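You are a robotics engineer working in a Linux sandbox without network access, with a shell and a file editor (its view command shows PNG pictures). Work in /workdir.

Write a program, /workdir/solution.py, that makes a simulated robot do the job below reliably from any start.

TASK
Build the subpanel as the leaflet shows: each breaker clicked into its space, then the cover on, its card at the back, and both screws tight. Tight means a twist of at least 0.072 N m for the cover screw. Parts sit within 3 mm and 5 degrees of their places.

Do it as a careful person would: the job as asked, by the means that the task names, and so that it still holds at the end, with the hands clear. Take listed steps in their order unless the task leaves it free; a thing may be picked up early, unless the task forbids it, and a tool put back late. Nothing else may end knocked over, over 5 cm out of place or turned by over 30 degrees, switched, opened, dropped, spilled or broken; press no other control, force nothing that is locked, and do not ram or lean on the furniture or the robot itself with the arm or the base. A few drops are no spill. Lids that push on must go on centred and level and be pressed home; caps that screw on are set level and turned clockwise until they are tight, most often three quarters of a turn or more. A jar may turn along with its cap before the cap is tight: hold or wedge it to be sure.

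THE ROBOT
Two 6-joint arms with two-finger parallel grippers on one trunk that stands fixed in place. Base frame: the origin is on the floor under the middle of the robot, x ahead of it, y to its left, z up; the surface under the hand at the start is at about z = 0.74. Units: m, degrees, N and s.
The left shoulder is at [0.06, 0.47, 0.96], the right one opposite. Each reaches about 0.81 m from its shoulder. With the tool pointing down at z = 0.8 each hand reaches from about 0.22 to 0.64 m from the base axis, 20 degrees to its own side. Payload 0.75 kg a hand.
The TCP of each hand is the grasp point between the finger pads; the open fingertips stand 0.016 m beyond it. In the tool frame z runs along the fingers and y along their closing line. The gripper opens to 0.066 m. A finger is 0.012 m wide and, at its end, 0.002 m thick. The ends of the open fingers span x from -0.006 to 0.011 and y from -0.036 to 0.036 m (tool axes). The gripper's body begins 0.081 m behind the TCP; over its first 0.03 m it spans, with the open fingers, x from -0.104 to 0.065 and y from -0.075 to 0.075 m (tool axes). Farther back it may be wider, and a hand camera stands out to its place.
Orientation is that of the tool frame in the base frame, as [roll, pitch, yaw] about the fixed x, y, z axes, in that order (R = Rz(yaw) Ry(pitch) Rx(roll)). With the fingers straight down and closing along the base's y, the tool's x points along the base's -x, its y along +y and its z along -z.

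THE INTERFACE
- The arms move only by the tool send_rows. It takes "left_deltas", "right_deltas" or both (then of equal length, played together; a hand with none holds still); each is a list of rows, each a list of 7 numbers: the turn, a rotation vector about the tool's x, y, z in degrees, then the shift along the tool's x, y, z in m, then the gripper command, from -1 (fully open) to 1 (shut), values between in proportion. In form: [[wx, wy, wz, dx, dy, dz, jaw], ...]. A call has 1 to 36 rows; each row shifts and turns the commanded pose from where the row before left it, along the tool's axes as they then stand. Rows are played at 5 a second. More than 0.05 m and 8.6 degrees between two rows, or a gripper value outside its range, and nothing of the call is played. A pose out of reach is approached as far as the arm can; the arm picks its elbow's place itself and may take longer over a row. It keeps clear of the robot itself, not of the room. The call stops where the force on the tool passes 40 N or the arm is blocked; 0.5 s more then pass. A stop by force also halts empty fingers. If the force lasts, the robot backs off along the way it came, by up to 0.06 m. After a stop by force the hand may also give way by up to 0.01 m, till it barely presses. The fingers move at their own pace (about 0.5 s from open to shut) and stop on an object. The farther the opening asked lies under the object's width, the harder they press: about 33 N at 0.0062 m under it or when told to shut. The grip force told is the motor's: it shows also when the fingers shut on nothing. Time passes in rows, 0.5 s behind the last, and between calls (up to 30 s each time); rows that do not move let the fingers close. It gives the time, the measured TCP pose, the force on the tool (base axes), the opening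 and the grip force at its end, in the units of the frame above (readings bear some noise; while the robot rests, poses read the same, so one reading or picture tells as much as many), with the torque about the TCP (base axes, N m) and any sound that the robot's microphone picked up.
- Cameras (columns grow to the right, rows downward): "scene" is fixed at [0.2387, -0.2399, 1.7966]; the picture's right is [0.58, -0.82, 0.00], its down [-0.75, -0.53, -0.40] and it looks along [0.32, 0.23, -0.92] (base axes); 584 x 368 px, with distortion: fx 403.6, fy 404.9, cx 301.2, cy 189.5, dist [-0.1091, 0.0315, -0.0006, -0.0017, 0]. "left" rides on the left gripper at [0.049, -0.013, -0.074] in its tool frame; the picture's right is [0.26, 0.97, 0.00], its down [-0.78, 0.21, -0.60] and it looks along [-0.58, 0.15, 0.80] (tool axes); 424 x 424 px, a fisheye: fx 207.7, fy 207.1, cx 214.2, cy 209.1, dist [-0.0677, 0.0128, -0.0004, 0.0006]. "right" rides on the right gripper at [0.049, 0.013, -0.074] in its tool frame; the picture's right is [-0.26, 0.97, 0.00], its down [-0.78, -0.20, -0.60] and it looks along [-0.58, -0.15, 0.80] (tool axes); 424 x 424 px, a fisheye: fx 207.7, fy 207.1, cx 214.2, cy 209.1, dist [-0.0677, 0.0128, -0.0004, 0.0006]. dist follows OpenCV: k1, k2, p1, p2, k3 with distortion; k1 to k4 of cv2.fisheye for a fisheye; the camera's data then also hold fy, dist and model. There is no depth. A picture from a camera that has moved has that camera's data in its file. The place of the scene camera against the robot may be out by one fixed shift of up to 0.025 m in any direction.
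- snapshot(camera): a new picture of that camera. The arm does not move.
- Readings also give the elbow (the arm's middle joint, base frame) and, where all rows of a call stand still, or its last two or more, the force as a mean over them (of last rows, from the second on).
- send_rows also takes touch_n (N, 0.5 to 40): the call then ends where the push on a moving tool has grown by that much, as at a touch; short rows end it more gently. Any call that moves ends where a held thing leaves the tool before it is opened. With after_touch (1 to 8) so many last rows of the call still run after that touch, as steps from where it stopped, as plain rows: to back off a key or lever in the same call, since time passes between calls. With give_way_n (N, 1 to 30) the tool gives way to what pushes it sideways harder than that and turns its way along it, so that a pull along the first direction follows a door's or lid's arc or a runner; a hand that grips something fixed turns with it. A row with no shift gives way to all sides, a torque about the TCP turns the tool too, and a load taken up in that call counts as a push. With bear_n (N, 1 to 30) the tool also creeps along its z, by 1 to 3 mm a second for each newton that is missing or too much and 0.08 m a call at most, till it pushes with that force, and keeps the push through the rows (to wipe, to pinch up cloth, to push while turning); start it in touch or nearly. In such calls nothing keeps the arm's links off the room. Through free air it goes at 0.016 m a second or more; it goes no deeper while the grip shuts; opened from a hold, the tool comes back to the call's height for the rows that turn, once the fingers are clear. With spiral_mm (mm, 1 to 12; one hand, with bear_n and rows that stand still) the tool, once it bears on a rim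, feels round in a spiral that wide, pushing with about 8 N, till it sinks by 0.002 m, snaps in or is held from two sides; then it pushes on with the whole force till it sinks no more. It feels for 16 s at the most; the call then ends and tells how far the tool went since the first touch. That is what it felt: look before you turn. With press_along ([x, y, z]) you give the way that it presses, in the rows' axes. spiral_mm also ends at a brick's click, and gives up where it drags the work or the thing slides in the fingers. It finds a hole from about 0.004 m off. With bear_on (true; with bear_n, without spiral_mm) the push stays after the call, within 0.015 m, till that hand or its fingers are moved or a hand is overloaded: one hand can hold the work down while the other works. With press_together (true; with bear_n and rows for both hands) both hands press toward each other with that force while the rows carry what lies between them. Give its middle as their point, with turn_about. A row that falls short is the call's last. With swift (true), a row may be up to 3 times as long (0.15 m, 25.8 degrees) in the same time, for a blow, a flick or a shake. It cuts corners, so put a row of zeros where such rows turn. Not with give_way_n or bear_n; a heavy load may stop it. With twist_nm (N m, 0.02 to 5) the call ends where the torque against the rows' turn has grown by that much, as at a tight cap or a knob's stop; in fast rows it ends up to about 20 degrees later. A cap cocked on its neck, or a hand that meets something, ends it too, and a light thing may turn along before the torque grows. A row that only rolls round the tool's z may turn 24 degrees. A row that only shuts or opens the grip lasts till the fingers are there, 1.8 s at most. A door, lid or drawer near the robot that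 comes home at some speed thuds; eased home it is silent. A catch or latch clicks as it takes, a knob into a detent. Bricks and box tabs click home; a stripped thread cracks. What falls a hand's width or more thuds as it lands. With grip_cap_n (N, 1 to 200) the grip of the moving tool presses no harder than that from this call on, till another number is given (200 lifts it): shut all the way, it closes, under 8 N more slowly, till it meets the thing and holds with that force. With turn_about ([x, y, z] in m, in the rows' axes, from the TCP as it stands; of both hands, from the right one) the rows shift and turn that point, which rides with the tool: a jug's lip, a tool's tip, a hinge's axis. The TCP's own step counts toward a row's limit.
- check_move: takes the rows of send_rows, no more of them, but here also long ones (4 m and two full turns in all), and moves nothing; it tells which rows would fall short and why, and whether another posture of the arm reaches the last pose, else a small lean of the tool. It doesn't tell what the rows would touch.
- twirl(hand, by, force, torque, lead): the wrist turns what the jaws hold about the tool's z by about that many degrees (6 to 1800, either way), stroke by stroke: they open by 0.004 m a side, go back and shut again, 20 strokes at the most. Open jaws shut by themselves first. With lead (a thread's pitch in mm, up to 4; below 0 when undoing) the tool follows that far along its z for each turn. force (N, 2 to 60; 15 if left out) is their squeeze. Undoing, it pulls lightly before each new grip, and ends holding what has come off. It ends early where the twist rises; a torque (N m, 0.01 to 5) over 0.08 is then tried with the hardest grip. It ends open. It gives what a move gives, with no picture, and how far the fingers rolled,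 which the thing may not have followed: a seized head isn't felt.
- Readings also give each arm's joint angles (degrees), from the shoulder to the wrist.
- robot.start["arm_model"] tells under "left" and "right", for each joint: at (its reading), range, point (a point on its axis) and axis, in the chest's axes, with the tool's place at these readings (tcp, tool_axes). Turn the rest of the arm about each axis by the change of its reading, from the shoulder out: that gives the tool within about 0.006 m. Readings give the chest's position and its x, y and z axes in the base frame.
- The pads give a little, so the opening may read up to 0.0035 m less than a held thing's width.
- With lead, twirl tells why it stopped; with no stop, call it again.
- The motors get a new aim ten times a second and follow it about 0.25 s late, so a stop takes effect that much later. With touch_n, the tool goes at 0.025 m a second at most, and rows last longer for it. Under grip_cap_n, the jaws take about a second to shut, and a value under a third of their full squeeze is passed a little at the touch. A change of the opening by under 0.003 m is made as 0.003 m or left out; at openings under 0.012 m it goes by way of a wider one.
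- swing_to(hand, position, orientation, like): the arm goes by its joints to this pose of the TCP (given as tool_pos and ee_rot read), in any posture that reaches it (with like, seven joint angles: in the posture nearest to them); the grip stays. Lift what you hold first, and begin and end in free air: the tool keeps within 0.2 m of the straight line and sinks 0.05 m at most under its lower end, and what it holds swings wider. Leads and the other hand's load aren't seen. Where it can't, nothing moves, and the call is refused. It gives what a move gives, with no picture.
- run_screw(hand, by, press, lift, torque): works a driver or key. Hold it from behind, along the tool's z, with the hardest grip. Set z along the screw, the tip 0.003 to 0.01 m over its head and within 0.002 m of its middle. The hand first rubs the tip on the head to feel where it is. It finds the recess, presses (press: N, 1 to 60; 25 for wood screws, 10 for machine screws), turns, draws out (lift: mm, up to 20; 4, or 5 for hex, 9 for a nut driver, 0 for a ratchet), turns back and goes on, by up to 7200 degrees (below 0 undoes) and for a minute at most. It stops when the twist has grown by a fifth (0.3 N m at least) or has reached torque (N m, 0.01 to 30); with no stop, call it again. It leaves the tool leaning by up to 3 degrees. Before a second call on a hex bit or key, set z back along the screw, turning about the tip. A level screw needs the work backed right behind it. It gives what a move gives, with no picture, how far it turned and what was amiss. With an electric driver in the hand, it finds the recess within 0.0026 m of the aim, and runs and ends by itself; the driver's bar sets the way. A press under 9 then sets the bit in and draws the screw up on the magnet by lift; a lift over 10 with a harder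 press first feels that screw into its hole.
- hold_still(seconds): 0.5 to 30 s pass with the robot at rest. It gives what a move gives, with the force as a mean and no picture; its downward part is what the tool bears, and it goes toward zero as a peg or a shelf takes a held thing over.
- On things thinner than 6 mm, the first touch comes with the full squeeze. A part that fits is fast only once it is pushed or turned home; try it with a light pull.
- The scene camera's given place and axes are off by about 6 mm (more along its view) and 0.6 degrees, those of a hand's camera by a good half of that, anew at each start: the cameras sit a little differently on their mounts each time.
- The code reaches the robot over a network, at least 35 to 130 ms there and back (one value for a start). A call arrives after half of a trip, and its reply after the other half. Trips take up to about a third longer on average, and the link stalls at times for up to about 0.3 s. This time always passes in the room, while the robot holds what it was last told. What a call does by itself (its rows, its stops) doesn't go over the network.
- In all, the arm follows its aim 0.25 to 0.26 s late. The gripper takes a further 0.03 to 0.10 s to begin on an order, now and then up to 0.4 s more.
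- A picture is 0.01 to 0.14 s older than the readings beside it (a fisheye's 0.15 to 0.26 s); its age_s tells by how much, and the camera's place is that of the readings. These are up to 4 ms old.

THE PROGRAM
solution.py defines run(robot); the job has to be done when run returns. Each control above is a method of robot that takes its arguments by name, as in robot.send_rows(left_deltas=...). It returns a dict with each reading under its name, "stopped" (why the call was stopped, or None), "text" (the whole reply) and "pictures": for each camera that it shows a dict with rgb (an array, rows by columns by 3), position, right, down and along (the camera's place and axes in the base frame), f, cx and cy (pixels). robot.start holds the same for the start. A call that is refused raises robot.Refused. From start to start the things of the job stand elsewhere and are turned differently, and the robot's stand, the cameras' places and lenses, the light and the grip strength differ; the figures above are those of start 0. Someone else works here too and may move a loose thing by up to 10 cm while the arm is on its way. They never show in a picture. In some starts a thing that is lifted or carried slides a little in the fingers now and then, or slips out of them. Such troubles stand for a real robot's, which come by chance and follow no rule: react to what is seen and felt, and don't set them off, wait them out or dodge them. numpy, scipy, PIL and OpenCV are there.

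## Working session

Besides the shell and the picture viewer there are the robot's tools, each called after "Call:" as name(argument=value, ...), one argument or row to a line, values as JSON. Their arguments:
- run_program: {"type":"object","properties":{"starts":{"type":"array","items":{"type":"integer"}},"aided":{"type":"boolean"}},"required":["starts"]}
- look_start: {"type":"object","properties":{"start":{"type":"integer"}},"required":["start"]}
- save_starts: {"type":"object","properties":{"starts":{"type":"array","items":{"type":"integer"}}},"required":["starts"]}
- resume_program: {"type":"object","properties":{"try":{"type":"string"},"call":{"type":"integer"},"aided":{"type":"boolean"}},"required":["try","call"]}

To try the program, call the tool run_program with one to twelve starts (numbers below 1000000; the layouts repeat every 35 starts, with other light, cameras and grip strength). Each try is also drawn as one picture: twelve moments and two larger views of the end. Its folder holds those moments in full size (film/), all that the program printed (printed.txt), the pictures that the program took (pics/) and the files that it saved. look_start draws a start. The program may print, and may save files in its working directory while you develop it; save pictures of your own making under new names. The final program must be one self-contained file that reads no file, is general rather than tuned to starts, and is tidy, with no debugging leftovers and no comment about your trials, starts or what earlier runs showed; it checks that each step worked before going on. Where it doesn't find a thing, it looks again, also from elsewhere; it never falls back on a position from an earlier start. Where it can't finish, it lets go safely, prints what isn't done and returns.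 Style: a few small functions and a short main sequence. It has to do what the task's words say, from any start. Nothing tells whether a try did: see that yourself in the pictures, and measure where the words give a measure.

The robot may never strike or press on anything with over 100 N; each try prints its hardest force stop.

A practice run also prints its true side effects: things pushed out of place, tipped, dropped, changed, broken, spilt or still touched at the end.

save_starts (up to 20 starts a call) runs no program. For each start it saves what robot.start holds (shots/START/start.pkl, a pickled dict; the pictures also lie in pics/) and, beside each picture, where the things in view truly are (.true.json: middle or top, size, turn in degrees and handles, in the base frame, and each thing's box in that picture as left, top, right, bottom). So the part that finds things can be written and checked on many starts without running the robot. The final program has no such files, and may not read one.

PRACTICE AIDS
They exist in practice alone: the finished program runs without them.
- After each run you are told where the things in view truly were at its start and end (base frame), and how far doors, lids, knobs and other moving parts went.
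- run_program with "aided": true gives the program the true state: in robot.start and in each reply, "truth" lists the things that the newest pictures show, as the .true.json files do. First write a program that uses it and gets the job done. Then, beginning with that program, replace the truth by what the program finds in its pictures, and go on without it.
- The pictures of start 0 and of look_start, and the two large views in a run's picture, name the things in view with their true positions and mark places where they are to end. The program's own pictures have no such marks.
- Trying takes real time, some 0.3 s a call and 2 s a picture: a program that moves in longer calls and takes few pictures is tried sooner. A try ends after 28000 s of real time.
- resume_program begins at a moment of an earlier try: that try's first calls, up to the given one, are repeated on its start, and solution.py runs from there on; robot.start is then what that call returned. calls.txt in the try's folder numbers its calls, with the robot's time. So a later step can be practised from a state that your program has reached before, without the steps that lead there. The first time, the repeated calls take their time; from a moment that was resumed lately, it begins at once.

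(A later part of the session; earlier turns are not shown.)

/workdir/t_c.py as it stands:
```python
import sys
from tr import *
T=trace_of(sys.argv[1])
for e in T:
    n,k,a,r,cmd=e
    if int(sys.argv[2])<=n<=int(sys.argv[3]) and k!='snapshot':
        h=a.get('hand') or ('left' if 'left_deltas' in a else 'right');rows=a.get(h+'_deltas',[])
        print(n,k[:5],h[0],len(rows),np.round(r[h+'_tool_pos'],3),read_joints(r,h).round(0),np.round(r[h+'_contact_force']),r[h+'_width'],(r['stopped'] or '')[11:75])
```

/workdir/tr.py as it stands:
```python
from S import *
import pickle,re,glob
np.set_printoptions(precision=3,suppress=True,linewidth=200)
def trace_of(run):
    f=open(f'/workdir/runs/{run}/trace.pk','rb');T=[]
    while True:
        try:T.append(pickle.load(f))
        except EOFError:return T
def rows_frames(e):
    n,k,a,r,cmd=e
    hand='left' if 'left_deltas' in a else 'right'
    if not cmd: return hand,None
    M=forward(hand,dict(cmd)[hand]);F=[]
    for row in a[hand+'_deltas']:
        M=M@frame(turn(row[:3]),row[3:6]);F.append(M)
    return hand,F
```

```bash
cd /workdir; cat src/g_plan.py src/h_act.py
```

```text
# ---------------------------------------------------------------- grips, places and ways

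LIMITS = np.array([[-120, -80, 12, -135, 12, -168], [120, 68, 160, 135, 122, 168]])
REACH = 0.596
CLEAR_HEIGHT = BENCH + 0.12
TIP = shift(0.003, 0, 0.0165)
TAB = np.array([-49.6, 0, 14.5])
HEAD = 0.0202 * Z
SPOTS = grid(0.26, 0.62, -0.58, 0.49, 0.02).reshape(-1, 3)

Grip = collections.namedtuple("Grip", "frame width opening")


def pinches(tip, toward, closing, width, spare):
    """The two grips, in a thing's frame (mm), whose fingers point one way and close along another."""
    R = np.array([np.cross(closing, toward), closing, toward]).T
    return [Grip(frame(R @ rot(Z, flip), np.divide(tip, 1000)) @ inv(TIP), width / 1000, min(OPEN, (width + spare) / 1000))
            for flip in (0, 180)]


def leaning(tip, closing, tilts, width, spare, onward=0.0):
    """Grips from above that lean about their closing line; the fingers' lowest corner is level with `tip`."""
    grips = []
    for tilt in [s * tilt for tilt in tilts for s in ((1, -1) if tilt else (1,))]:
        toward = rot(closing, tilt) @ -Z
        grips += pinches(tip + onward * toward * [1, 1, 0] + 6 * norm(toward[:2]) * Z, toward, closing, width, spare)
    return grips


def nose_grips(breaker, tilts):
    """Grips on the ends of a breaker's nose that keep the fingers off its shoulders."""
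    half = 1000 * breaker.solid.half[1]
    depth = min(20, half + 5)
    return [grip for tilt in tilts for grip in leaning(
        (60.3 + depth * max(0, np.tan(np.radians(tilt - 70)))) * Z, X, [tilt], 43, 15, depth - half)]


def end_grips(breaker):
    """Grips across a lying breaker's foot and shoulder."""
    side, half = np.sign(breaker.pose[2, 1]), 1000 * breaker.solid.half[1]
    return [grip for tilt in (30, 20, 45, 55) for end in (1, -1) for grip in pinches(
        (end * (24.5 + 6 * np.cos(np.radians(tilt))), side * (half - 17), 29.3),
        rot(Z, -end * side * tilt) @ (-side * Y), Z, 58.5, 8)]


@functools.lru_cache(None)
def tight_grips(solid):
    """Shallow grips from all sides on the driver's handle or on a breaker's nose, ends and sides."""
    if solid is DRIVER:
        return [grip for z, width in ((60, 32), (40, 30), (82, 32), (10, 25)) for roll in (0, 20, -20, 35, -35)
                for tilt in (0, 25, -25) for toward in [rot(Z, roll) @ rot(Y, tilt) @ -X]
                for grip in pinches(z * Z + 4 * toward, toward, rot(Z, roll) @ Y, width, 10)]
    half, breaker = 1000 * solid.half[1], Thing("breaker", solid, np.eye(4))
    spots = ([(X, 43, (0, y, z)) for y in (6 - half, 0, half - 6) for z in (64, 68)]
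             + [(Z, 58.5, (x, y, 29.3)) for x in (-33, -29, 29, 33) for y in (6 - half, 0, half - 6)]
             + [(Y, 2 * half, (x, 0, z)) for x in (-28, 0, 28) for z in (8, 30, 50, 64) if z < 58 or x == 0])
    grips = [grip for closing, width, spot in spots for angle in range(0, 360, 15)
             for toward in [rot(closing, angle) @ np.roll(closing, 1)] for grip in pinches(spot + 4 * toward, toward, closing, width, 11)]
    return sorted((grip for grip in grips if hand_at(grip.frame, grip.width + 0.003).room([breaker]) > 0),
                  key=lambda grip: norm(grip.frame[:3, 3] - solid.middle))


def grips_for(thing):
    """The ways to hold a thing, the best first."""
    if thing.name == "driver":
        return [grip for roll in (0, 20, -20) for tilt in (0, 20, -20, 40, -40) for toward in [rot(Z, roll) @ rot(Y, tilt) @ -X]
                for grip in pinches(60 * Z + (6 - abs(roll) / 10) * toward, toward, rot(Z, roll) @ Y, 32, 13)]
    if thing.name == "cover":
        return (leaning(TAB, X, (25, 10, 40, 55), 10.6, 20) + leaning(TAB, Y, (25, 10, 40, 55), 42, 18))
    if thing.name == "screw" and upright(thing):
        return [grip for yaw in range(0, 360, 20) for grip in screw_grips(43, yaw)]
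    if thing.name == "screw":
        tilts = (90, 70, 110) if on_cover(thing) else (43, 65, 90, 112, 120, 125, 130, 135, 33, 38)
        return [grip._replace(frame=shift(*HEAD) @ frame(rot(thing.pose[2, :3], skew)) @ shift(*-HEAD) @ grip.frame)
                for skew in (0, 12, -12, 25, -25, 45, -45, 65, -65) for tilt in tilts for grip in screw_grips(tilt)] + end_to_end(thing)
    sides = [grip for x in (0, 22, -22) for tilt in range(-135, 136, 15) for toward in [rot(Y, tilt) @ -Z]
             for grip in pinches((x, 0, 38) + 5 * toward, toward, Y, 2000 * thing.solid.half[1], 16)]
    standing, lying = nose_grips(thing, (0, 20, 35, 50)) + sides, nose_grips(thing, (55, 65, 75, 90)) + end_grips(thing)
    return [grip for grip in (lying + standing if abs(thing.pose[2, 1]) > 0.7 else standing + lying)
            if grip.frame[:3, 2] @ thing.pose[2, :3] < -0.45]


def screw_grips(tilt, yaw=0):
    """Grips on a screw's head with the fingers' corners; at tilt 0 they would point along the screw."""
    toward, closing = rot(Z, yaw) @ rot(Y, -tilt) @ -Z, rot(Z, yaw) @ Y
    return pinches(1000 * HEAD + 3.2 * toward + 3.2 * np.sign(90 - tilt) * np.cross(closing, toward), toward, closing, 7.9, 14)


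def end_to_end(screw):
    """Grips on both ends of a lying screw, for one that lies along something."""
    down = -screw.pose[2, :3]
    closing = unit(Z - down[2] * down)
    return [grip for aside in (0, 3, -3, 5, -5) for tilt in (0, 20, -20) for grip in pinches(
        11 * Z + (2.7 - abs(tilt) / 10) * down + aside * np.cross(closing, down), rot(closing, tilt) @ down, closing, 22, 10)]


def reaches(arm, M, spare=0):
    """Whether the arm reaches a tool frame with so many mm and degrees to spare."""
    if not 0.25 < stretch(arm.hand, M) < REACH - spare / 1000 or M[0, 3] - WRIST * M[0, 2] < 0.14:
        return False
    q = arm.joints_for(M)
    return (q > LIMITS[0] + spare).all() and (q < LIMITS[1] - spare).all()


def backed(M, distance):
    return M @ shift(0, 0, -distance)


def raised(hand, M, height):
    """A tool frame lifted, and drawn toward the shoulder if the arm is too short for that."""
    wrist = M[:3, 3] - WRIST * M[:3, 2] + height * Z - SHOULDER[hand]
    pull = min(0, np.sqrt(REACH ** 2 - wrist[2] ** 2) / norm(wrist[:2]) - 1)
    return shift(*(pull * wrist[:2]), height) @ M


def can_grip(arm, thing, grip, others, margin=0.003):
    """Whether the open hand reaches this grip and has room on its way to it."""
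    M = thing.pose @ grip.frame
    if not (reaches(arm, M) and reaches(arm, backed(M, 0.035), -3)) or hand_at(M, grip.opening).lowest < BENCH - 0.001:
        return False
    if any(norm(gap(M, F) * POSE_WEIGHT) < 10 for F in arm.blocked):
        return False
    M = lifted(M, 0.004 * (thing.name == "screw"))
    ways = [M, backed(M, 0.035), raised(arm.hand, M, 0.04), raised(arm.hand, backed(M, 0.035), 0.04)]
    return all(hand_at(F, grip.opening).room(others, margin) >= margin for F in ways)


def overhead(arm, M, load, things):
    """A tool frame moved up, and back from the leaflet, till the hand and its load clear everything."""
    for _ in range(20):
        parts = [hand_at(M, OPEN)] + [thing.at(M @ inv(grip.frame)) for thing, grip in load]
        short = CLEAR_HEIGHT - min(part.lowest for part in parts)
        near = [thing.name for thing in things if short < 0.001 and thing.room(parts, 0.02) < 0.02]
        if short < 0.001 and not near:
            break
        inward = 0.015 * unit((SHOULDER[arm.hand] - M[:3, 3]) * [1, 1, 0])
        M = shift(*inward) @ M if "leaflet" in near else raised(arm.hand, M, max(short, 0.01 * bool(near)))
    return M


def route(arm, M, load, things):
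    """Joint angles from where the arm is, up, across and down to a tool frame."""
    def joints(F):
        return np.clip(arm.joints_for(F), LIMITS[0] - 3, LIMITS[1] + 3)
    A, B = overhead(arm, arm.tool, load, things), overhead(arm, M, load, things)
    count = int(abs((joints(B) - joints(A)) / [5, 5, 5, 7, 7, 8]).max()) + 2
    across = [overhead(arm, forward(arm.hand, q + arm.error[:6]), load, things)
              for q in np.linspace(joints(A), joints(B), count)[1:]]
    return [joints(F) for F in between(arm.tool, A, 0.02) + across + between(B, M, 0.015)]


def vantages(arm, point, distance, things):
    """Tool frames clear of everything from which the hand's camera sees a point well, the best first."""
    for farther, lean, slant, roll in itertools.product((0, 0.03, 0.06, 0.1), (5, 20, 35, 50), (0, -20, 20), (0, -70, 70, -140, 140)):
        M = pointing(arm.hand, point, lean, slant, roll)
        camera = M @ arm.mount
        sight_line = unit(camera[:3, 2] - 0.5 * camera[:3, 1])
        M[:3, 3] += point - (distance + farther) * sight_line - camera[:3, 3]
        hand = hand_at(M, OPEN)
        if reaches(arm, M, 3) and hand.lowest > BENCH + 0.02 and hand.room(things) > 0.015:
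            yield M


def free_spots(others, home):
    """Spots on the bench, the roomy ones near `home` first."""
    room = np.min([other.solid.distance(apply(inv(other.pose), SPOTS + 0.005 * Z)) for other in others], axis=0)
    order = np.argsort(0.2 * norm(SPOTS[:, :2] - home, axis=1) - np.minimum(room, 0.08))
    return SPOTS[order][room[order] > 0.03]


def strain(arm, M):
    """How far the arm is from an easy posture, and its camera from looking down."""
    return abs(arm.joints_for(M)[3:] - [0, 65, 0]) @ [1, 0.7, 0.15] + 40 * (M @ arm.mount)[2, 2]


def find_place(arm, thing, grip, up, others, spots, good, keep_out):
    """A place on the bench where this arm can set the thing down, and that `good` accepts."""
    turned = [resting(thing, np.zeros(3), yaw, up) for yaw in range(0, 360, 15)]
    tools = np.array([option.pose @ grip.frame for option in turned])
    if hand_at(tools[0], grip.opening).lowest < BENCH - 0.001:
        return None
    wrists = tools[:, :3, 3] - WRIST * tools[:, :3, 2] - SHOULDER[arm.hand]
    for spot in spots * [1, 1, 0]:
        places = [turned[k].at(shift(*spot) @ turned[k].pose)
                  for k in np.flatnonzero(norm(wrists + spot, axis=1) < REACH - 0.015)]
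        places = [place for place in places if reaches(arm, place.pose @ grip.frame, 12)]
        for place in sorted(places, key=lambda option: strain(arm, option.pose @ grip.frame)):
            if place.room(others + keep_out, 0.02) >= 0.02 and can_grip(arm, place, grip, others, 0.01) and good(place):
                return place
    return None


def in_the_way(things, thing, goal, margin):
    """Those things that the thing would come too close to as it slides to a goal."""
    steps = [thing.at(pose) for pose in between(thing.pose, goal, 0.02, 5)]
    return [other for other in things if other.room(steps) < min(margin, other.room([thing]) - 0.002)]


def zone(things):
    """The convex space that these things take up."""
    corners = np.vstack([apply(thing.pose, thing.solid.corners) for thing in things])
    return Thing("zone", Solid([("zone", 1000 * corners[ConvexHull(corners).vertices])], 12), np.eye(4))


# ---------------------------------------------------------------- looking, taking and putting

# Hand poses about the shoulder: azimuth toward the middle, radius, height, lean, slant and roll.
SURVEY = ((-8, 0.36, 0.96, -10, 15, 0), (15, 0.32, 0.98, -15, -20, 45), (52, 0.42, 0.97, -10, 0, 85),
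          (55, 0.55, 0.93, 15, 20, 115), (36, 0.65, 0.92, 35, 0, 160), (5, 0.65, 0.92, 35, 0, 160),
          (12, 0.50, 0.94, 5, -25, 70), (25, 0.52, 0.92, -5, 0, 0), (52, 0.52, 0.96, -5, -10, -20),
          (35, 0.40, 0.95, 10, 25, -70), (0, 0.50, 0.94, 15, -20, -105), (18, 0.65, 0.92, 35, 0, -160))
TRIES = 8
WEIGHTS = {"cover": 4.8, "green": 2.0, "screw": 0.0}
SEEN_BEFORE = np.array([0.005, 0.005, 0.0005, 0.2, 0.2, 4])
AROUND = ((15, 0), (-15, 0), (0, 15), (0, -15))
ONE_SPACE_OFF = [(0, 25.4 * spaces) for spaces in (-3, -2, -1, 1, 2, 3)]


class Setback(Exception):
    """A step has gone wrong, and the things have to be found again."""


class Workshop:
    """The arms, the things as they were last seen, and the parts that are not yet built in."""

    def __init__(self, robot, kit):
        self.arms = self.right, self.left = Arm(robot, "right"), Arm(robot, "left")
        self.kit = [Thing(name, SOLIDS[name], np.eye(4)) for name in kit]
        self.things, self.stale, self.calibrated, self.middle = [], True, False, None
        self.swings, self.screws = itertools.cycle((0, -12, 8, -5, 4)), {-1: "loose", 1: "loose"}

    def named(self, *names):
        return [thing for thing in self.things if thing.name in names]

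    def one(self, name):
        if not self.named(name):
            raise Setback(f"the {name} is not in sight")
        return self.named(name)[0]

    def others(self, thing):
        return [other for other in self.things if other is not thing]

    def use_up(self, part):
        self.things.remove(part)
        self.kit.remove(next(other for other in self.kit if other.name == part.name))


def travel(shop, arm, M, load=()):
    """Takes a hand over everything to a tool frame, with the other arm out of the way."""
    for other in shop.arms:
        if other is not arm and not other.parked:
            park(shop, other)
    arm.parked, arm.carried = False, load
    if not cross(shop, arm, M):
        raise Setback(f"the {arm.hand} arm was stopped on its way")


def cross(shop, arm, M):
    things = [thing for thing in shop.things if thing not in [held for held, _ in arm.carried]]
    if arm.unsure:
        arm.line(overhead(arm, arm.tool, arm.carried, things))
        arm.sync()
    return arm.follow(route(arm, M, arm.carried, things))


def park(shop, arm):
    arm.parked = True
    M = pointing(arm.hand, SHOULDER[arm.hand] * [1, 1.1, 0] + [0.26, 0, 1.02])
    cross(shop, arm, overhead(arm, M, arm.carried, []))


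def tour(shop, arm, swing):
    """Pictures of this arm's half of the bench, and with each where the camera sits on the hand as read."""
    side, shots = -np.sign(SHOULDER[arm.hand][1]), []
    arm.grip(OPEN)
    for azimuth, radius, height, lean, slant, roll in SURVEY:
        spot = SHOULDER[arm.hand] * [1, 1, 0] + radius * rot(Z, side * (azimuth + swing))[:, 0] + height * Z
        travel(shop, arm, pointing(arm.hand, spot, lean, side * slant, side * roll))
        arm.rest()
        picture = arm.picture()
        shots.append((picture, inv(read_pose(arm.reply, arm.hand)) @ camera_frame(picture)))
    if not shop.calibrated:
        arm.mount = nudged(arm.mount, np.mean([gap(arm.mount, mount) for _, mount in shots], axis=0))
    return [arm.view(picture) for picture, _ in shots]


def look_round(shop, point, distance, count, apart=18, first=None):
    """Close views of a point from several sides, by the first or else the nearest hand that gets them."""
    views = []
    for arm in sorted(shop.arms, key=lambda arm: (arm is not first, norm(point - SHOULDER[arm.hand]))):
        for M in itertools.islice(vantages(arm, point, distance, shop.things), 40):
            toward = unit(point - (M @ arm.mount)[:3, 3])
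            if len(views) < count and all(toward @ unit(point - view.camera[:3, 3]) < np.cos(np.radians(apart)) for view in views):
                arm.grip(OPEN)
                travel(shop, arm, M)
                views.append(arm.look())
        if len(views) > count / 2:
            break
    return views


def inspect(shop, screw, arm=None, turns=range(0, 360, 10)):
    """Looks closely at what may be a screw; tells whether it is one."""
    views, before = look_round(shop, screw.middle, 0.125, 3, first=arm), screw.pose
    views = [over_steel(view, shop.one("box")) for view in views] if on_cover(screw) else views
    match = fit_screw(screw, views, shop.things, turns) if views else 0
    for view in views:
        note(shop, view, screw, "inspect", match, before)
    return match > 0.35


def hunt(shop, part, spots):
    """Looks closely at some spots for a part that may lie on, in or against other things."""
    known, best = shop.things, (0.25, None)
    for spot in np.multiply(spots, [1, 1, 0]) + BENCH * Z:
        if best[0] < 0.4:
            shop.things = known + [Thing("unknown", UNKNOWN, shift(*spot))]
            views = look_round(shop, spot + 0.04 * Z, 0.23, 7, 27)
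            shop.things = known
            for _ in range(3):
                if views and best[0] < 0.4:
                    best = max(best, search(part, views, known, spot), key=lambda hit: hit[0])
            for view in views:
                note(shop, view, best[1], "hunt", best[0])
    known += filter(None, best[1:])


def hunt_on_cover(shop, side):
    box = shop.one("box")
    views = look_round(shop, (box.pose @ hole(side))[:3, 3], 0.125, 3)
    refine(box, views, shop.things, SEEN_BEFORE)
    match, screw = find_on_cover(views, box, side) if views else (0, None)
    for view in views:
        note(shop, view, screw, "on cover", match)
    if match > 0.45:
        shop.things.insert(0, screw)


def missing(shop, names):
    return [part for number, part in enumerate(shop.kit) if part.name in names
            and len(shop.named(part.name)) <= [other.name for other in shop.kit[:number]].count(part.name)]


def survey(shop):
    """Finds everything on the bench, looking again from elsewhere while a part is missing."""
    views, before = [], shop.things
    for swing in itertools.islice(shop.swings, 3):
        views += tour(shop, shop.right, swing) + tour(shop, shop.left, swing)
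        if not shop.calibrated:
            errors = {arm.hand: arm.error for arm in shop.arms}
            calibrate(views, {arm.hand: arm.mount for arm in shop.arms}, errors)
            shop.right.error, shop.left.error, shop.calibrated = errors["right"], errors["left"], True
        shop.things = find_things(views, shop.kit, before) + [Thing("stand", STAND, np.eye(4))]
        for part in missing(shop, ("cover", "driver", *COLOURS)) if before else ():
            gone = [thing.middle for thing in before if thing.name == part.name and not covered(thing.middle, shop.named(part.name))]
            hunt(shop, part, gone + [shop.one("box").middle])
        if not missing(shop, ("box", "cover", "driver", *COLOURS)):
            break
    shop.middle = shop.one("box").middle[1] if shop.middle is None else shop.middle
    shop.things += find_holder(views, shop.things, (0.4, 0.8, shop.middle - 0.55, shop.middle + 0.55))
    for screw in find_screws(views, shop.things, (0.2, 0.82, shop.middle - 0.6, shop.middle + 0.6))[:6]:
        if missing(shop, ["screw"]) and inspect(shop, screw):
            shop.things.append(screw)
    for side, state in shop.screws.items():
        if state == "loose" and missing(shop, ["screw"]) and not shop.named("cover"):
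            hunt_on_cover(shop, side)
    shop.stale = False
    keep(views, shop)
    log("surveyed", *[(t.name, t.middle.round(3)) for t in shop.things])


def confirm(shop, view, thing, loose=SEEN_BEFORE, guesses=(), about=None):
    """Corrects the pose of a thing that should be in this view; `guesses` are shifts (mm) to try besides."""
    others, best = shop.others(thing), (0.07, None)
    start = levelled(thing.pose, BENCH) if thing.name == "box" else thing.pose
    for number, guess in enumerate([(0, 0), *guesses]):
        option = thing.at(shift(*rot(Z, heading(start[:3, 0])) @ np.r_[guess, 0] / 1000) @ start)
        edges = refine(option, [view], others, loose, about, (16, 6, 3))
        match = (edges > 0.3) * edges * agreement(option, [view], others) / (1.15 if number else 1)
        best = max(best, (match, option.pose), key=lambda hit: hit[0])
    before, thing.pose = thing.pose, thing.pose if best[1] is None else best[1]
    note(shop, view, thing, "confirm", best[0], before)
    if best[1] is None:
        raise Setback(f"the {thing.name} is not where it was")


def check_hold(arm, thing, grip):
    if abs(arm.opening - grip.width) > min(0.005, grip.width / 4):
        raise Setback(f"the {thing.name} is not in the fingers")


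def held_as(shop, arm, view, thing, grip):
    """The grip as the hand's camera shows it."""
    check_hold(arm, thing, grip)
    thing.pose = before = view.tool @ inv(grip.frame)
    if thing.name == "screw":
        return grip
    options = {reach: thing.at(before) for reach in ((6, 3), (12, 5, 3), (24, 8, 3))}
    match, reach = max((refine(option, [view], shop.others(thing), IN_HAND, view.tool @ TIP, reach) - reach[0] / 500, reach)
                       for reach, option in options.items())
    thing.pose = options[reach].pose if match > 0.3 else before
    note(shop, view, thing, "held", match, before)
    return grip._replace(frame=inv(thing.pose) @ view.tool)


def advance(arm, M, step=0.006):
    """Goes straight to a tool frame; if something is in the way it backs off and keeps clear of that frame from then on."""
    start = arm.tool
    if not arm.line(M, step) or arm.settle(M, 3, 3) > 8:
        log("blocked", gap(arm.tool, M) * [1000, 1000, 1000, 1, 1, 1], arm.force)
        arm.blocked.append(M)
        arm.line(start, free=False)
        raise Setback(f"something is in the {arm.hand} hand's way")


def approach(shop, arm, thing, grip):
    """Brings the open fingers round a thing."""
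    arm.grip(grip.opening)
    travel(shop, arm, backed(thing.pose @ grip.frame, 0.035))
    if thing.name != "screw":
        confirm(shop, arm.look(), thing, guesses=ONE_SPACE_OFF if thing.name == "box" else AROUND)
    M = lifted(thing.pose @ grip.frame, 0.002 * (thing.name == "screw"))
    advance(arm, backed(M, 0.025))
    advance(arm, M)
    arm.settle(M, 1.2, 3)


def pinch_screw(shop, arm, screw, grip):
    """Picks up a screw right after a close look, since it hardly shows between the fingers; gives the grip."""
    if not inspect(shop, screw, arm, range(-20, 21, 10)):
        raise Setback("the screw is not where it was")
    approach(shop, arm, screw, grip)
    arm.press([screw.pose @ grip.frame] * 2, -1.5 * Z * (not upright(screw)))
    width = 0.0035 if arm.grip(0) < 0.005 else grip.width
    centring = apply(inv(grip.frame), HEAD)[1] - apply(inv(arm.tool) @ screw.pose, HEAD)[1]
    screw.pose = shift(*centring * arm.tool[:3, 1]) @ screw.pose
    note(shop, arm.look(), screw, "pinched", arm.opening)
    grip = Grip(inv(screw.pose) @ arm.tool, width, grip.opening)
    arm.line(raised(arm.hand, arm.tool, 0.016), 0.004, free=False)
    return grip


def take(shop, arm, thing, grip):
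    """Grips a thing; gives the grip as it came out."""
    if thing.name == "screw":
        grip = pinch_screw(shop, arm, thing, grip)
    else:
        approach(shop, arm, thing, grip)
        arm.grip(0)
    arm.load, arm.holding = WEIGHTS.get(thing.name, 1.0), (thing, grip, thing.at(thing.pose))
    note(shop, None, thing, "taken", arm.opening, arm.tool @ inv(grip.frame))
    check_hold(arm, thing, grip)
    return grip


def let_go(arm, grip):
    arm.load, arm.holding, arm.carried, arm.swivelled = 0.0, None, (), False
    arm.grip(grip.opening)
    arm.line(backed(arm.tool, 0.035), 0.006, free=False)


def put(shop, arm, thing, grip, place):
    travel(shop, arm, lifted(place.pose @ grip.frame, 0.025), [(thing, grip)])
    grip = held_as(shop, arm, arm.look(), thing, grip)
    M = place.pose @ grip.frame
    advance(arm, lifted(M, 0.005))
    arm.settle(lifted(M, 0.005), 1.5, 2)
    arm.line(lifted(M, -0.0015), 0.002, free=False)
    let_go(arm, grip)
    thing.pose = place.pose
    if thing.name != "screw":
        confirm(shop, arm.look(), thing)
    elif not inspect(shop, thing):
        raise Setback("the screw has rolled away")


def set_down(shop):
    """Empties both hands: what is still held goes back to where it was taken."""
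    for arm in shop.arms:
        arm.parked = False
    for arm in shop.arms:
        if arm.holding and arm.opening > 0.003:
            with contextlib.suppress(Setback):
                (lay_down if arm.swivelled else put)(shop, arm, *arm.holding)
        if arm.holding:
            thing, grip, _ = arm.holding
            thing.pose = arm.tool @ inv(grip.frame)
            let_go(arm, grip)


def persist(shop, step, *arguments):
    """Does a step; after a setback it empties the hands, looks round and tries again. Tells whether it got done."""
    for _ in range(TRIES):
        try:
            if shop.stale:
                survey(shop)
                pick_up_strays(shop)
            step(shop, *arguments)
            return True
        except Setback as setback:
            log("SETBACK", setback)
            set_down(shop)
            shop.stale = True
    return False
```

```bash
cd /workdir; python3 t_c.py 048_start70 218 229; python3 t_c.py 048_start86 104 113; python3 t_c.py 048_start85 240 249; sed -n 60,72p runs/048_start70/log.txt | cut -c1-220
```

```text
218 send_ r 3 [ 0.326 -0.058  0.829] [ 58.  37.  80.  -1.  64. -26.] [-1.  0. -2.] 0.0433 
219 send_ r 2 [ 0.326 -0.057  0.829] [ 58.  37.  80.  -1.  64. -27.] [ 0. -0. -1.] 0.0583 
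220 send_ r 8 [ 0.326 -0.058  0.866] [ 57.  34.  78.  -1.  69. -27.] [-0. -1. -5.] 0.0583 
222 send_ r 2 [ 0.326 -0.057  0.866] [ 57.  34.  78.  -1.  69. -27.] [ 0. -0. -3.] 0.0583 
223 send_ r 29 [ 0.476 -0.307  0.789] [ 30.  26. 121. -84.  20. -67.] [1. 0. 1.] 0.0583 
225 send_ r 4 [ 0.48  -0.306  0.782] [ 30.  28. 120. -86.  20. -65.] [-4. -2.  3.] 0.0583 
226 send_ r 7 [ 0.494 -0.308  0.763] [ 29.  32. 118. -93.  19. -59.] [-4. -2.  2.] 0.0583 
227 send_ r 2 [ 0.496 -0.308  0.762] [ 28.  32. 117. -92.  19. -60.] [-2. -1.  1.] 0.0433 
228 send_ r 36 [ 0.493 -0.312  0.879] [  28.   15.  114.  -41.   29. -112.] [ 1. -0.  1.] 0.0 row 7 (right hand): the held thing left the tool; the commanded 
229 send_ r 2 [ 0.493 -0.312  0.879] [  28.   15.  114.  -41.   29. -113.] [-1. -1.  0.] 0.0576 
104 send_ r 2 [ 0.684 -0.329  0.798] [ 20.  62.  43. -28.  61.  86.] [-2.  0.  2.] 0.058 
105 send_ r 36 [ 0.525 -0.16   0.865] [ 34.  49.  50.  -2.  82. -50.] [2. 2. 2.] 0.058 
106 send_ r 7 [ 0.524 -0.16   0.798] [ 34.  54.  54.  -2.  74. -50.] [-2. -2.  1.] 0.058 
108 send_ r 4 [ 0.526 -0.162  0.789] [ 34.  55.  54.  -2.  73. -50.] [-8. -6.  2.] 0.058 
109 send_ r 7 [ 0.526 -0.163  0.763] [ 34.  57.  54.  -2.  70. -50.] [-0. -1.  2.] 0.058 
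110 send_ r 3 [ 0.525 -0.16   0.762] [ 34.  57.  54.  -2.  70. -50.] [2. 2. 2.] 0.058 
111 send_ r 2 [ 0.525 -0.16   0.762] [ 34.  58.  54.  -2.  70. -50.] [-7. -5.  2.] 0.0433 
112 send_ r 36 [ 0.548 -0.449  0.909] [ -22.   41.  101.   95.   87. -147.] [-1.  0.  0.] 0.0 row 31 (right hand): the held thing left the tool; the commanded
113 send_ r 2 [ 0.548 -0.449  0.909] [ -22.   41.  101.   95.   87. -147.] [-1.  0.  1.] 0.058 
240 send_ r 8 [ 0.329 -0.01   0.866] [ 61.  41.  65.  -3.  73. -26.] [-1.  0. -3.] 0.0585 
242 send_ r 2 [ 0.329 -0.01   0.867] [ 61.  41.  65.  -3.  73. -26.] [ 0. -0. -3.] 0.0585 
243 send_ r 14 [ 0.421 -0.333  0.852] [ 22.  16. 110.  -4.  52. -55.] [ 0. -0.  2.] 0.0585 
245 send_ r 4 [ 0.42  -0.329  0.841] [ 23.  18. 111.  -4.  50. -55.] [0. 1. 2.] 0.0585 
246 send_ r 7 [ 0.418 -0.331  0.817] [ 23.  20. 112.  -4.  46. -55.] [2. 2. 3.] 0.0585 
247 send_ r 2 [ 0.418 -0.332  0.817] [ 22.  20. 112.  -3.  46. -56.] [-0.  2.  8.] 0.0432 
248 send_ r 18 [ 0.419 -0.333  0.904] [ 23.  11. 107.  -4.  61. -55.] [-0. -0. -0.] 0.0 row 5 (right hand): the held thing left the tool; the commanded 
249 send_ r 2 [ 0.419 -0.332  0.904] [ 23.  11. 107.  -4.  61. -55.] [1. 2. 2.] 0.058 
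[213 402s] press 0 [1.  1.7 1.3] [ 0.5  0.1 11.4  0.1  0.  -0. ]
[214 403s] press 4 [1.1 2.  0.7] [-0.7 -0.7  6.4  0.1  0.2  0.1]
[215 404s] press 2.0 [-5.3 -6.9  0.1] [ 0.2 -0.2  3.2 -0.   0.1  0.1]
[216 405s] press 1.0 [-2.5 -3.7  6.9] [ 0.3 -0.   2.2 -0.   0.1 -0. ]
[217 406s]    !! send_rows  heard: snap
[217 406s] press 5.0 [ 1.3  1.8 15.3] [ 0.  -0.   1.   0.2  0.1  0. ]
[221 411s] confirm red 0.4885 [-1.6 -0.4  2.4 -0.2  1.2  0. ] v32 truth single breaker [-0.4 -3.3 -1.1] tilt 0
[221 411s] CHECKPOINT 1
[224 418s] confirm blue 0.6816 [-0.7 -1.1  0.5 -0.   0.  -0.3] v33 truth single breaker [-3.8 -4.3 -1.3] tilt 90
[227 423s] taken blue 0.0433 [-1.9  0.2 -0.6 -0.1  0.2  0. ]
[228 425s]    !! send_rows stopped in row 7 (right hand): the held thing left the tool; the commanded pose is now the measured one
[228 425s] SETBACK the right arm was stopped on its way
[321 609s] inspect screw 0.6701 [-0.2 -0.3  0.  -0.   0.  -2.8] v34 truth cover screw [-6.  -7.5 -0.5] tilt 82
```

```bash
cd /workdir; for r in runs/04[68]_*; do echo $r $(grep -c "taken" $r/log.txt) takes $(grep "held thing left" $r/log.txt | sed -E 's/^\[([0-9]+) .*/\1/' | tr '\n' ' '); done; cat src/i_arrange.py src/j_breakers.py
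```

```text
runs/046_start35 32 takes 303 525 1318
runs/046_start36 13 takes
runs/046_start39 22 takes 195
runs/046_start41 35 takes
runs/046_start42 41 takes 768 959 1152
runs/046_start43 15 takes
runs/046_start46 40 takes 1426 1426
runs/046_start47 22 takes
runs/046_start53 29 takes 205
runs/046_start54 25 takes 709 709 897
runs/046_start55 25 takes 880 880 891 891
runs/046_start64 25 takes 923 923
runs/048_start70 26 takes 228 585 725
runs/048_start72 21 takes 127 265 549 947 1079
runs/048_start73 25 takes 1108 1108
runs/048_start75 19 takes 483
runs/048_start79 37 takes 1415 1415
runs/048_start80 32 takes 1070 1070 1084 1084
runs/048_start83 26 takes 1090 1090 1286 1286
runs/048_start84 30 takes 1449 1449
runs/048_start85 31 takes 248 520
runs/048_start86 28 takes 112 235 525 737 1061 1205 2146
runs/048_start87 29 takes 834 1472 1472 1484 1484 1500 1500
runs/048_start88 28 takes


# ---------------------------------------------------------------- arranging the bench

STATION = shift(0.32, -0.085, BENCH)
LOOSE = COLOURS + ("driver", "screw")
PINCHED = np.array([0.003, 0.003, 0.0005, 0.2, 0.2, 8])
TOP_GRIP = leaning(60.3 * Z, X, [0], 43, 15)[1]


def nearest_first(shop, thing):
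    return sorted(shop.arms, key=lambda arm: norm(thing.middle - SHOULDER[arm.hand]))


def move(shop, thing, ups, good, keep_out=(), home=None):
    """Sets a thing down at a place that `good` accepts, if a hand can; tells whether it did."""
    others, grips = shop.others(thing), grips_for(thing)
    for arm in shop.arms if thing.name in ("driver", "screw") else nearest_first(shop, thing):
        spots = free_spots(others + list(keep_out), thing.middle[:2] if home is None else home[arm.hand])
        spots = spots[abs(spots[:, 1] - shop.middle) < 0.56]
        spots = spots[norm((spots - SHOULDER["right"])[:, :2], axis=1) < {ready: 0.58, passed_over: 0.69}.get(good, 2)]
        for pair in zip(grips[::2], grips[1::2]):
            for grip in sorted(pair, key=lambda grip: strain(arm, thing.pose @ grip.frame)):
                for up in ups if can_grip(arm, thing, grip, others) else ():
                    place = find_place(arm, thing, grip, up, others, spots,
                                       lambda place: good(shop, place, others, 0.01), list(keep_out))
                    if place:
                        put(shop, arm, thing, take(shop, arm, thing, grip), place)
                        return True
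    return False


def drag(shop, arm, thing, grip, goal):
    """Slides a thing over the bench by a grip, in short stretches with a look after each."""
    approach(shop, arm, thing, grip)
    lead = np.zeros(3)
    for _ in range(8 if abs(arm.grip(0) - grip.width) < min(0.005, 0.7 * grip.width) else 0):
        away = gap(thing.pose, goal) * [1, 1, 0, 0, 0, 1]
        if norm(away[:2]) < 0.01 and abs(away[5]) < 12:
            break
        M = nudged(thing.pose, away / max(1, norm(away[:2]) / 0.09, abs(away[5]) / 30)) @ grip.frame
        held = inv(arm.tool) @ thing.pose
        arm.line(shift(*lead) @ M, 0.012, free=False)
        lead = np.clip((lead + M[:3, 3] - arm.tool[:3, 3]) * [0.7, 0.7, 0], -0.02, 0.02)
        log("drag lead", lead, arm.force)
        thing.pose = levelled(arm.tool @ held, BENCH)
        confirm(shop, arm.look(), thing, PINCHED, about=shift(*arm.tool[:3, 3]))
    arm.press([arm.tool], np.zeros(3))
    let_go(arm, grip)
    confirm(shop, arm.look(), thing)


def freeing_ways(shop, thing):
    """Shifts for a thing that has no grip: first those that give it some, then those toward a shoulder."""
    others, rated = shop.others(thing), []
    for length, angle in itertools.product((0.05, 0.09), range(0, 360, 15)):
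        way = shift(*length * rot(Z, angle)[:, 0])
        there = thing.at(way @ thing.pose)
        if (there.middle[0] > 0.24 and abs(there.middle[1] - shop.middle) < 0.6
                and (astray(thing) or not in_the_way(others, thing, there.pose, 0.005))):
            grips = sum(can_grip(arm, there, grip, others, 0.01) for arm in shop.arms for grip in grips_for(there)[:36])
            rated.append((min(norm(there.middle - at) for at in SHOULDER.values()) - 0.03 * min(grips, 8), way))
    return [way for _, way in sorted(rated, key=lambda option: option[0])]


def shove(shop, thing):
    """Slides a thing with the fingertips pressed on top of it; tells whether there was a way."""
    others, tips = shop.others(thing), [thing.middle]
    if thing.name == "cover":
        tips = apply(thing.pose, np.array([(x, y, 0) for x in (-0.05, 0.05) for y in (-0.075, 0.075)]))
    tips = [tip + (0.1 - thing.solid.cast(apply(inv(thing.pose), tip + 0.1 * Z), -thing.pose[2:3, :3])[0]) * Z for tip in tips]
    for way, arm, tip, (roll, slant, lean) in itertools.product(
            freeing_ways(shop, thing), shop.arms, tips, itertools.product((0, 90, -90), (0, 25, -25), (20, 35, 42, 50, 5))):
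        M = lifted(pointing(arm.hand, tip, lean, slant, roll) @ inv(TIP), 0.006 * np.sin(np.radians(lean)))
        if all(reaches(arm, F, 3) and hand_at(F, 0).lowest > tip[2] - 0.004 and hand_at(F, 0).room(others) > 0.003
               for F in [M] + between(M, way @ M, 0.03)):
            arm.grip(0)
            travel(shop, arm, lifted(M, 0.025))
            advance(arm, lifted(M, 0.01))
            if arm.line(M, 0.004, free=False):
                arm.press([M] * 3 + between(M, way @ M, 0.006), -(3.5 + 1.6 * WEIGHTS.get(thing.name, 1.0)) * Z)
            log("shoved", thing.name, way[:2, 3], gap(way @ M, arm.tool) * [1000, 1000, 1000, 1, 1, 1], arm.force)
            arm.line(raised(arm.hand, arm.tool, 0.03), free=False)
            survey(shop)
            return True
    return False


def ready(shop, breaker, others, margin=0.003):
    """Whether a breaker stands where the right hand can take it from above."""
    return (upright(breaker) and reaches(shop.right, breaker.pose @ TOP_GRIP.frame, 1000 * margin)
            and can_grip(shop.right, breaker, TOP_GRIP, others, margin))


def passed_over(shop, breaker, others, margin=0.003):
    """Whether a breaker stands where the right hand can take it by leaning."""
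    return upright(breaker) and any(
        reaches(shop.right, breaker.pose @ grip.frame, 1000 * margin) and can_grip(shop.right, breaker, grip, others, margin)
        for grip in nose_grips(breaker, [35]))


def handy(shop, thing, others, margin=0.003):
    """Whether a thing lies so that it is easily taken again."""
    arm = nearest_first(shop, thing)[0]
    grips = nose_grips(thing, [35 if upright(thing) else 55]) if thing.name in COLOURS else grips_for(thing)[:2]
    return any(reaches(arm, thing.pose @ grip.frame, 20) and can_grip(arm, thing, grip, others, margin) for grip in grips)


def put_aside(shop, thing, keep_out):
    if thing.name == "driver":
        return any(move(shop, thing, [X], good, keep_out, {"left": (0.1, 0.6), "right": (0.15, -0.7)})
                   for good in (driver_grip, handy))
    if thing.name == "screw":
        return move(shop, thing, [None], handy, keep_out, {"left": (0.45, 0), "right": (0.42, -0.5)})
    return move(shop, thing, [Z], ready, keep_out) or move(shop, thing, UPS[thing.name], handy, keep_out)


def make_room(shop, thing, keep_out=()):
    """Takes the nearest neighbour that can be moved away from a thing."""
    around = zone([thing.at(shift(x, y, 0) @ thing.pose) for x, y in itertools.product((-0.08, 0.08), repeat=2)])
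    near = [other for other in shop.named(*LOOSE) if other is not thing and other.room([around]) < 0.01]
    return any(put_aside(shop, other, [around, *keep_out]) for other in sorted(near, key=lambda other: other.room([thing], 0.2)))


def clear_away(shop, keep_out):
    """Moves as many loose things as it can out of some spaces."""
    for _ in range(12):
        blocking = [thing for thing in shop.named(*LOOSE) if thing.room(keep_out) < 0.012]
        if not (any(put_aside(shop, thing, keep_out) for thing in blocking)
                or any(make_room(shop, thing, keep_out) for thing in blocking)):
            return


def fish_out(shop, thing):
    """Takes a thing out of a tight place with a pinch that may be askew or brush a wall; tells whether it did."""
    others = shop.others(thing)
    spots = free_spots(others, (0.45, -0.35))
    for margin, skew, arm, grip in itertools.product(
            (0.003, 0.001, -0.001, -0.0025, -0.004), (0, 15, -15), shop.arms, tight_grips(thing.solid)):
        askew = grip._replace(frame=grip.frame @ TIP @ frame(rot(X, skew)) @ inv(TIP))
        if askew.frame[:3, 2] @ thing.pose[2, :3] < -0.45 and all(
                can_grip(arm, thing, askew._replace(opening=opening), others, margin) for opening in (grip.opening, grip.width - 0.01)):
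            places = (find_place(arm, thing, grip, up, others, spots, lambda place: True, []) for up in UPS[thing.name] + [None])
            for place in filter(None, places):
                take(shop, arm, thing, askew)
                put(shop, arm, thing, grip, place)
                return True
    return False


def pick_up_strays(shop):
    """Sets whatever has fallen onto other things back on the bench."""
    for _ in range(6):
        strays = [thing for thing in shop.named("driver", *COLOURS) if astray(thing)]
        strays += [screw for screw in shop.named("screw") if on_cover(screw) and not upright(screw)]
        if not strays:
            return
        if not (any(put_aside(shop, thing, []) for thing in strays)
                or any(fish_out(shop, thing) for thing in strays if thing.name != "screw")
                or any(make_room(shop, thing) or shove(shop, thing) for thing in strays)):
            break
    raise Setback("a fallen part cannot be taken")


def stand_ready(shop, colour):
    """A breaker of this colour that stands ready for the right hand."""
    for _ in range(8):
        breakers = sorted(shop.named(colour), key=lambda thing: norm(thing.middle - SHOULDER["right"]))
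        lying = [breaker for breaker in breakers if not upright(breaker)]
        for breaker in breakers:
            if ready(shop, breaker, shop.others(breaker)):
                return breaker
        if not (any(move(shop, breaker, [Z], ready) for breaker in breakers)
                or any(move(shop, breaker, [Z], passed_over) for breaker in breakers
                       if not passed_over(shop, breaker, shop.others(breaker)))
                or any(move(shop, breaker, [Z], handy) for breaker in lying)
                or any(move(shop, breaker, [-Y, Y, Z, X, -X], handy) for breaker in breakers
                       if not handy(shop, breaker, shop.others(breaker)))
                or any(make_room(shop, breaker) for breaker in breakers)
                or any(fish_out(shop, breaker) or shove(shop, breaker) for breaker in breakers)):
            break
    raise Setback(f"no {colour} breaker can be taken")


def station_box(shop):
    """Draws the box by its front wall to where both arms can work on it."""
    for _ in range(4):
        box = shop.one("box")
        away = gap(box.pose, STATION)
        if norm(away[:2]) < 0.015 and abs(away[5]) < 14:
            return
        way = between(box.pose, STATION, 0.012, 1)
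        options = [(arm, grip) for grip in leaning((-78.5, 0, 54), X, (25, 35, 45), 2.5, 22) for arm in shop.arms
                   if all(reaches(arm, F @ grip.frame, 4) for F in [box.pose] + way)
                   and reaches(arm, backed(box.pose @ grip.frame, 0.035))]
        if not options:
            break
        arm, grip = min(options, key=lambda option: sum(strain(option[0], F @ option[1].frame) for F in (box.pose, STATION)))
        hands = [hand_at(backed(F @ grip.frame, back), grip.opening) for F in (box.pose, STATION) for back in (0, 0.035)]
        clear_away(shop, [zone([box] + [box.at(shift(0, y, 0) @ STATION) for y in (-0.03, 0.04)]), zone(hands)])
        if in_the_way(shop.named(*LOOSE), box, STATION, 0):
            break
        drag(shop, arm, box, grip, STATION)
    raise Setback("the box cannot be drawn near")


# ---------------------------------------------------------------- the breakers

ORDER = (("green", 1.5), ("red", 3), ("blue", 4), ("yellow", 5), ("red", 6), ("blue", 7), ("red", 8))
NUDGES = np.array([(0, 0), (0, 0.6), (0, -0.6), (0.8, 0.3), (-0.8, -0.3), (0, 0), (0, 1), (0, -1), (1, -0.5), (-1, 0.5)]) / 1000
SEATED = np.array([0.002, 0.002, 0.002, 2, 2, 2])


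def build_in(shop, part, place):
    """Makes a part a piece of the box."""
    box = shop.one("box")
    pieces = [(paint, apply(place, np.divide(corners, 1000)) * 1000) for paint, corners in part.solid.parts]
    box.solid = Solid(box.solid.parts + pieces, 4)
    shop.use_up(part)
    next(other for other in shop.kit if other.name == "box").solid = box.solid


def sight_in(shop, arm, part, grip, guesses=()):
    """Corrects the box's pose and the grip on a part from one picture."""
    view = arm.look()
    grip = held_as(shop, arm, view, part, grip)
    confirm(shop, view, shop.one("box"), guesses=guesses)
    return grip


def press_home(arm, M):
    """Presses straight down toward a tool frame, harder while nothing gives way; tells whether it clicked."""
    snaps, force = arm.snaps, 0
    while arm.snaps == snaps and force < 38:
        height = arm.tool[2, 3] - M[2, 3]
        pushed = arm.press([lifted(M, max(0, height - 0.002))], -force * Z)
        log(f"press {force}", arm.force, (gap(M, arm.tool) * [1000, 1000, 1000, 1, 1, 1]).round(1))
        if not pushed or force > 11 and height > 0.007 and arm.tool[2, 3] - M[2, 3] > 0.007:
            break
        force = force / 2 if arm.tool[2, 3] - M[2, 3] < height - 0.003 else force + 4
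    arm.press([arm.tool], np.zeros(3))
    return arm.snaps > snaps


def click_in(shop, breaker, grip, seat):
    """Lowers the held breaker beside its neighbour and presses it home; tells whether it clicked."""
    arm, box = shop.right, shop.one("box")

    def hover(x, y, height, within):
        M = box.pose @ shift(x, y, height) @ seat @ grip.frame
        done = arm.line(M, 0.006) and (arm.settle(M, within, 4) < 3 or arm.settle(M, within, 4) < 5)
        note(shop, None, breaker, f"down {height}", arm.force, M @ inv(grip.frame), arm.tool @ inv(grip.frame))
        return done
    grip = sight_in(shop, arm, breaker, grip, guesses=ONE_SPACE_OFF)
    if not (hover(0, -0.004, 0.07, 1.5) and hover(0, -0.001, 0.018, 0.8)):
        return False
    for x, y in NUDGES[:5]:
        grip = sight_in(shop, arm, breaker, grip)
        if not hover(x, y, 0.014, 0.4):
            break
        if press_home(arm, box.pose @ shift(x, y, 0) @ seat @ grip.frame):
            return True
        arm.line(lifted(box.pose @ seat @ grip.frame, 0.018), 0.003, free=False)
    return False


def insert_breaker(shop, colour, space):
    station_box(shop)
    arm, breaker, box = shop.right, stand_ready(shop, colour), shop.one("box")
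    seat = shift(0, 0.0254 * (4.5 - space), 0.013)
    take(shop, arm, breaker, TOP_GRIP)
    travel(shop, arm, box.pose @ shift(0, -0.004, 0.09) @ seat @ TOP_GRIP.frame, [(breaker, TOP_GRIP)])
    for _ in range(2):
        if click_in(shop, breaker, TOP_GRIP, seat):
            let_go(arm, TOP_GRIP)
            breaker.pose = box.pose @ seat
            confirm(shop, arm.look(), breaker, SEATED)
            return build_in(shop, breaker, seat)
        arm.line(raised(arm.hand, arm.tool, 0.07), 0.006)
    raise Setback(f"the {colour} breaker does not click in")
```

```bash
cd /workdir; grep -E "SETBACK|taken|!!|CHECKPOINT|plan|surveyed|blocked" runs/048_start86/log.txt | cut -c1-170 | head -150
```

```text
[103 218s] surveyed ('box', array([0.569, 0.058, 0.777])) ('cover', array([0.678, 0.434, 0.756])) ('leaflet', array([ 0.858, -0.066,  0.874])) ('blue', array([0.429, 0.43
[111 236s] taken red 0.0433 [ 0.1 -1.2  1.9 -0.2 -0.3 -0.2]
[112 243s]    !! send_rows stopped in row 31 (right hand): the held thing left the tool; the commanded pose is now the measured one heard: thud
[112 243s] SETBACK the right arm was stopped on its way
[214 450s] surveyed ('box', array([0.569, 0.058, 0.778])) ('cover', array([0.678, 0.434, 0.755])) ('leaflet', array([ 0.858, -0.067,  0.873])) ('blue', array([0.429, 0.43
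[220 461s] taken blue 0.0433 [ 0.2 -0.8  0.6 -0.  -0.1 -0.2]
[234 486s] taken driver 0.0326 [-0.3 -0.4 -0.8 -0.1  0.3  0. ]
[235 488s]    !! send_rows stopped in row 6 (right hand): the held thing left the tool; the commanded pose is now the measured one
[235 488s] SETBACK the right arm was stopped on its way
[338 701s] surveyed ('box', array([0.569, 0.058, 0.777])) ('cover', array([0.678, 0.434, 0.755])) ('leaflet', array([ 0.858, -0.066,  0.874])) ('green', array([ 0.668, -0
[344 715s] taken driver 0.03 [ 0.5 -0.3  0.1  0.1 -0.4  0.2]
[416 823s] taken green 0.0435 [-0.2  1.   0.4 -0.1  0.   0.2]
[431 849s] taken green 0.0435 [-0.5 -1.   0.7 -0.1  0.  -0.1]
[454 880s]    !! send_rows  heard: snap
[458 884s] CHECKPOINT 0
[465 902s] taken red 0.0433 [-0.8 -0.3  0.1  0.   0.3 -0.4]
[480 937s] taken red 0.0433 [-0.5  0.8  0.4  0.1 -0.1  0.1]
[512 984s]    !! send_rows  heard: snap
[516 989s] CHECKPOINT 1
[524 1001s] taken blue 0.0433 [-0.3  0.4  0.6  0.1 -0.1 -0.1]
[525 1003s]    !! send_rows stopped in row 5 (right hand): the held thing left the tool; the commanded pose is now the measured one
[525 1003s] SETBACK the right arm was stopped on its way
[643 1250s] surveyed ('box', array([ 0.317, -0.075,  0.788])) ('cover', array([0.678, 0.434, 0.755])) ('leaflet', array([ 0.858, -0.067,  0.875])) ('blue', array([0.429, 
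[649 1263s] taken blue 0.0433 [-0.1 -0.2  0.9  0.1  0.1 -0.2]
[671 1294s]    !! send_rows  heard: snap
[675 1298s] CHECKPOINT 2
[683 1314s] taken yellow 0.0433 [ 0.3  0.  -0.   0.3  0.3 -0.1]
[699 1345s] taken yellow 0.0433 [-0.2 -0.9  1.5 -0.4 -0.   0.4]
[715 1382s] taken yellow 0.0433 [ 0.7  0.7  1.9  0.1 -0.1  0. ]
[737 1419s]    !! send_rows stopped in row 4 (right hand): the held thing left the tool; the commanded pose is now the measured one
[739 1422s] SETBACK the yellow is not in the fingers
[845 1645s] surveyed ('box', array([ 0.317, -0.075,  0.788])) ('cover', array([0.678, 0.434, 0.755])) ('leaflet', array([ 0.857, -0.066,  0.875])) ('blue', array([0.429, 
[854 1661s] taken yellow 0.0433 [ 2.2 -2.7  1.6 -0.4 -0.4 -0.1]
[869 1686s]    !! send_rows  heard: snap
[873 1691s] CHECKPOINT 3
[880 1706s] taken red 0.0594 [-1.  -0.7 -0.  -0.2 -0.   0.3]
[891 1726s] SETBACK the red is not where it was
[989 1922s] surveyed ('box', array([ 0.317, -0.075,  0.788])) ('cover', array([0.678, 0.434, 0.755])) ('leaflet', array([ 0.856, -0.066,  0.876])) ('blue', array([0.429, 
[998 1938s] taken red 0.0433 [ 0.1 -0.1  0.8 -0.2  0.1  0.2]
[1014 1966s] taken red 0.0433 [-0.6 -0.   0.5  0.2  0.1 -0.1]
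[1031 1990s]    !! send_rows  heard: snap
[1035 1994s] CHECKPOINT 4
[1045 2016s] taken blue 0.0433 [-0.8 -2.6 -1.1 -0.3 -0.2 -0.4]
[1060 2047s] taken blue 0.0433 [ 0.7  0.5  1.2  0.2 -0.2  0.1]
[1061 2050s]    !! send_rows stopped in row 6 (right hand): the held thing left the tool; the commanded pose is now the measured one
[1061 2050s] SETBACK the right arm was stopped on its way
[1164 2262s] surveyed ('box', array([ 0.317, -0.075,  0.788])) ('cover', array([0.678, 0.434, 0.755])) ('leaflet', array([ 0.857, -0.067,  0.874])) ('red', array([ 0.522,
[1171 2275s] taken blue 0.0433 [ 0.6 -0.4 -0.6 -0.1  0.1 -0.2]
[1191 2306s]    !! send_rows  heard: snap
[1195 2311s] CHECKPOINT 5
[1204 2325s] taken red 0.0433 [-0.4  0.7  0.5 -0.8 -0.9  0.4]
[1205 2331s]    !! send_rows stopped in row 26 (right hand): the held thing left the tool; the commanded pose is now the measured one heard: thud
[1205 2331s] SETBACK the right arm was stopped on its way
[1308 2537s] surveyed ('box', array([ 0.317, -0.075,  0.788])) ('cover', array([0.678, 0.434, 0.755])) ('leaflet', array([ 0.858, -0.066,  0.874])) ('red', array([ 0.546,
[1314 2549s] taken red 0.0433 [-0.5  0.1  0.4 -0.   0.2  0.2]
[1328 2578s] taken red 0.0433 [-0.6 -0.2  0.2  0.1  0.1 -0.2]
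[1348 2612s]    !! send_rows  heard: snap
[1352 2616s] CHECKPOINT 6
[1383 2679s] taken cover 0.0118 [ 0.3 -0.4  0.4  0.7 -0.1 -0.1]
[1515 2804s] SETBACK the cover does not go down on the box
[1623 3024s] surveyed ('box', array([ 0.317, -0.075,  0.788])) ('cover', array([0.467, 0.284, 0.756])) ('leaflet', array([ 0.858, -0.067,  0.875])) ('driver', array([ 0.2
[1634 3048s] taken cover 0.0118 [ 0.5 -0.7  0.9  0.3 -0.2  0. ]
[1773 3185s] SETBACK the cover does not go down on the box
[1880 3400s] surveyed ('box', array([ 0.317, -0.075,  0.788])) ('cover', array([0.467, 0.286, 0.755])) ('leaflet', array([ 0.857, -0.066,  0.875])) ('driver', array([ 0.2
[1893 3425s] taken cover 0.0118 [ 0.8  0.2  1.2  0.5 -0.2 -0.3]
[2025 3549s] SETBACK the cover does not go down on the box
[2135 3768s] surveyed ('box', array([ 0.317, -0.075,  0.788])) ('cover', array([0.466, 0.29 , 0.755])) ('leaflet', array([ 0.857, -0.066,  0.876])) ('driver', array([ 0.2
[2145 3790s] taken cover 0.0118 [ 0.6  0.3  0.2 -0.  -0.2  0.4]
[2146 3793s]    !! send_rows stopped in row 12 (left hand): the held thing left the tool; the commanded pose is now the measured one heard: thud
[2146 3793s] SETBACK the left arm was stopped on its way
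[2249 4002s] surveyed ('box', array([ 0.317, -0.075,  0.788])) ('cover', array([0.474, 0.234, 0.756])) ('leaflet', array([ 0.857, -0.067,  0.873])) ('driver', array([ 0.2
[2259 4024s] taken cover 0.0118 [ 0.9 -0.1  1.  -0.1  0.2  0.1]
```

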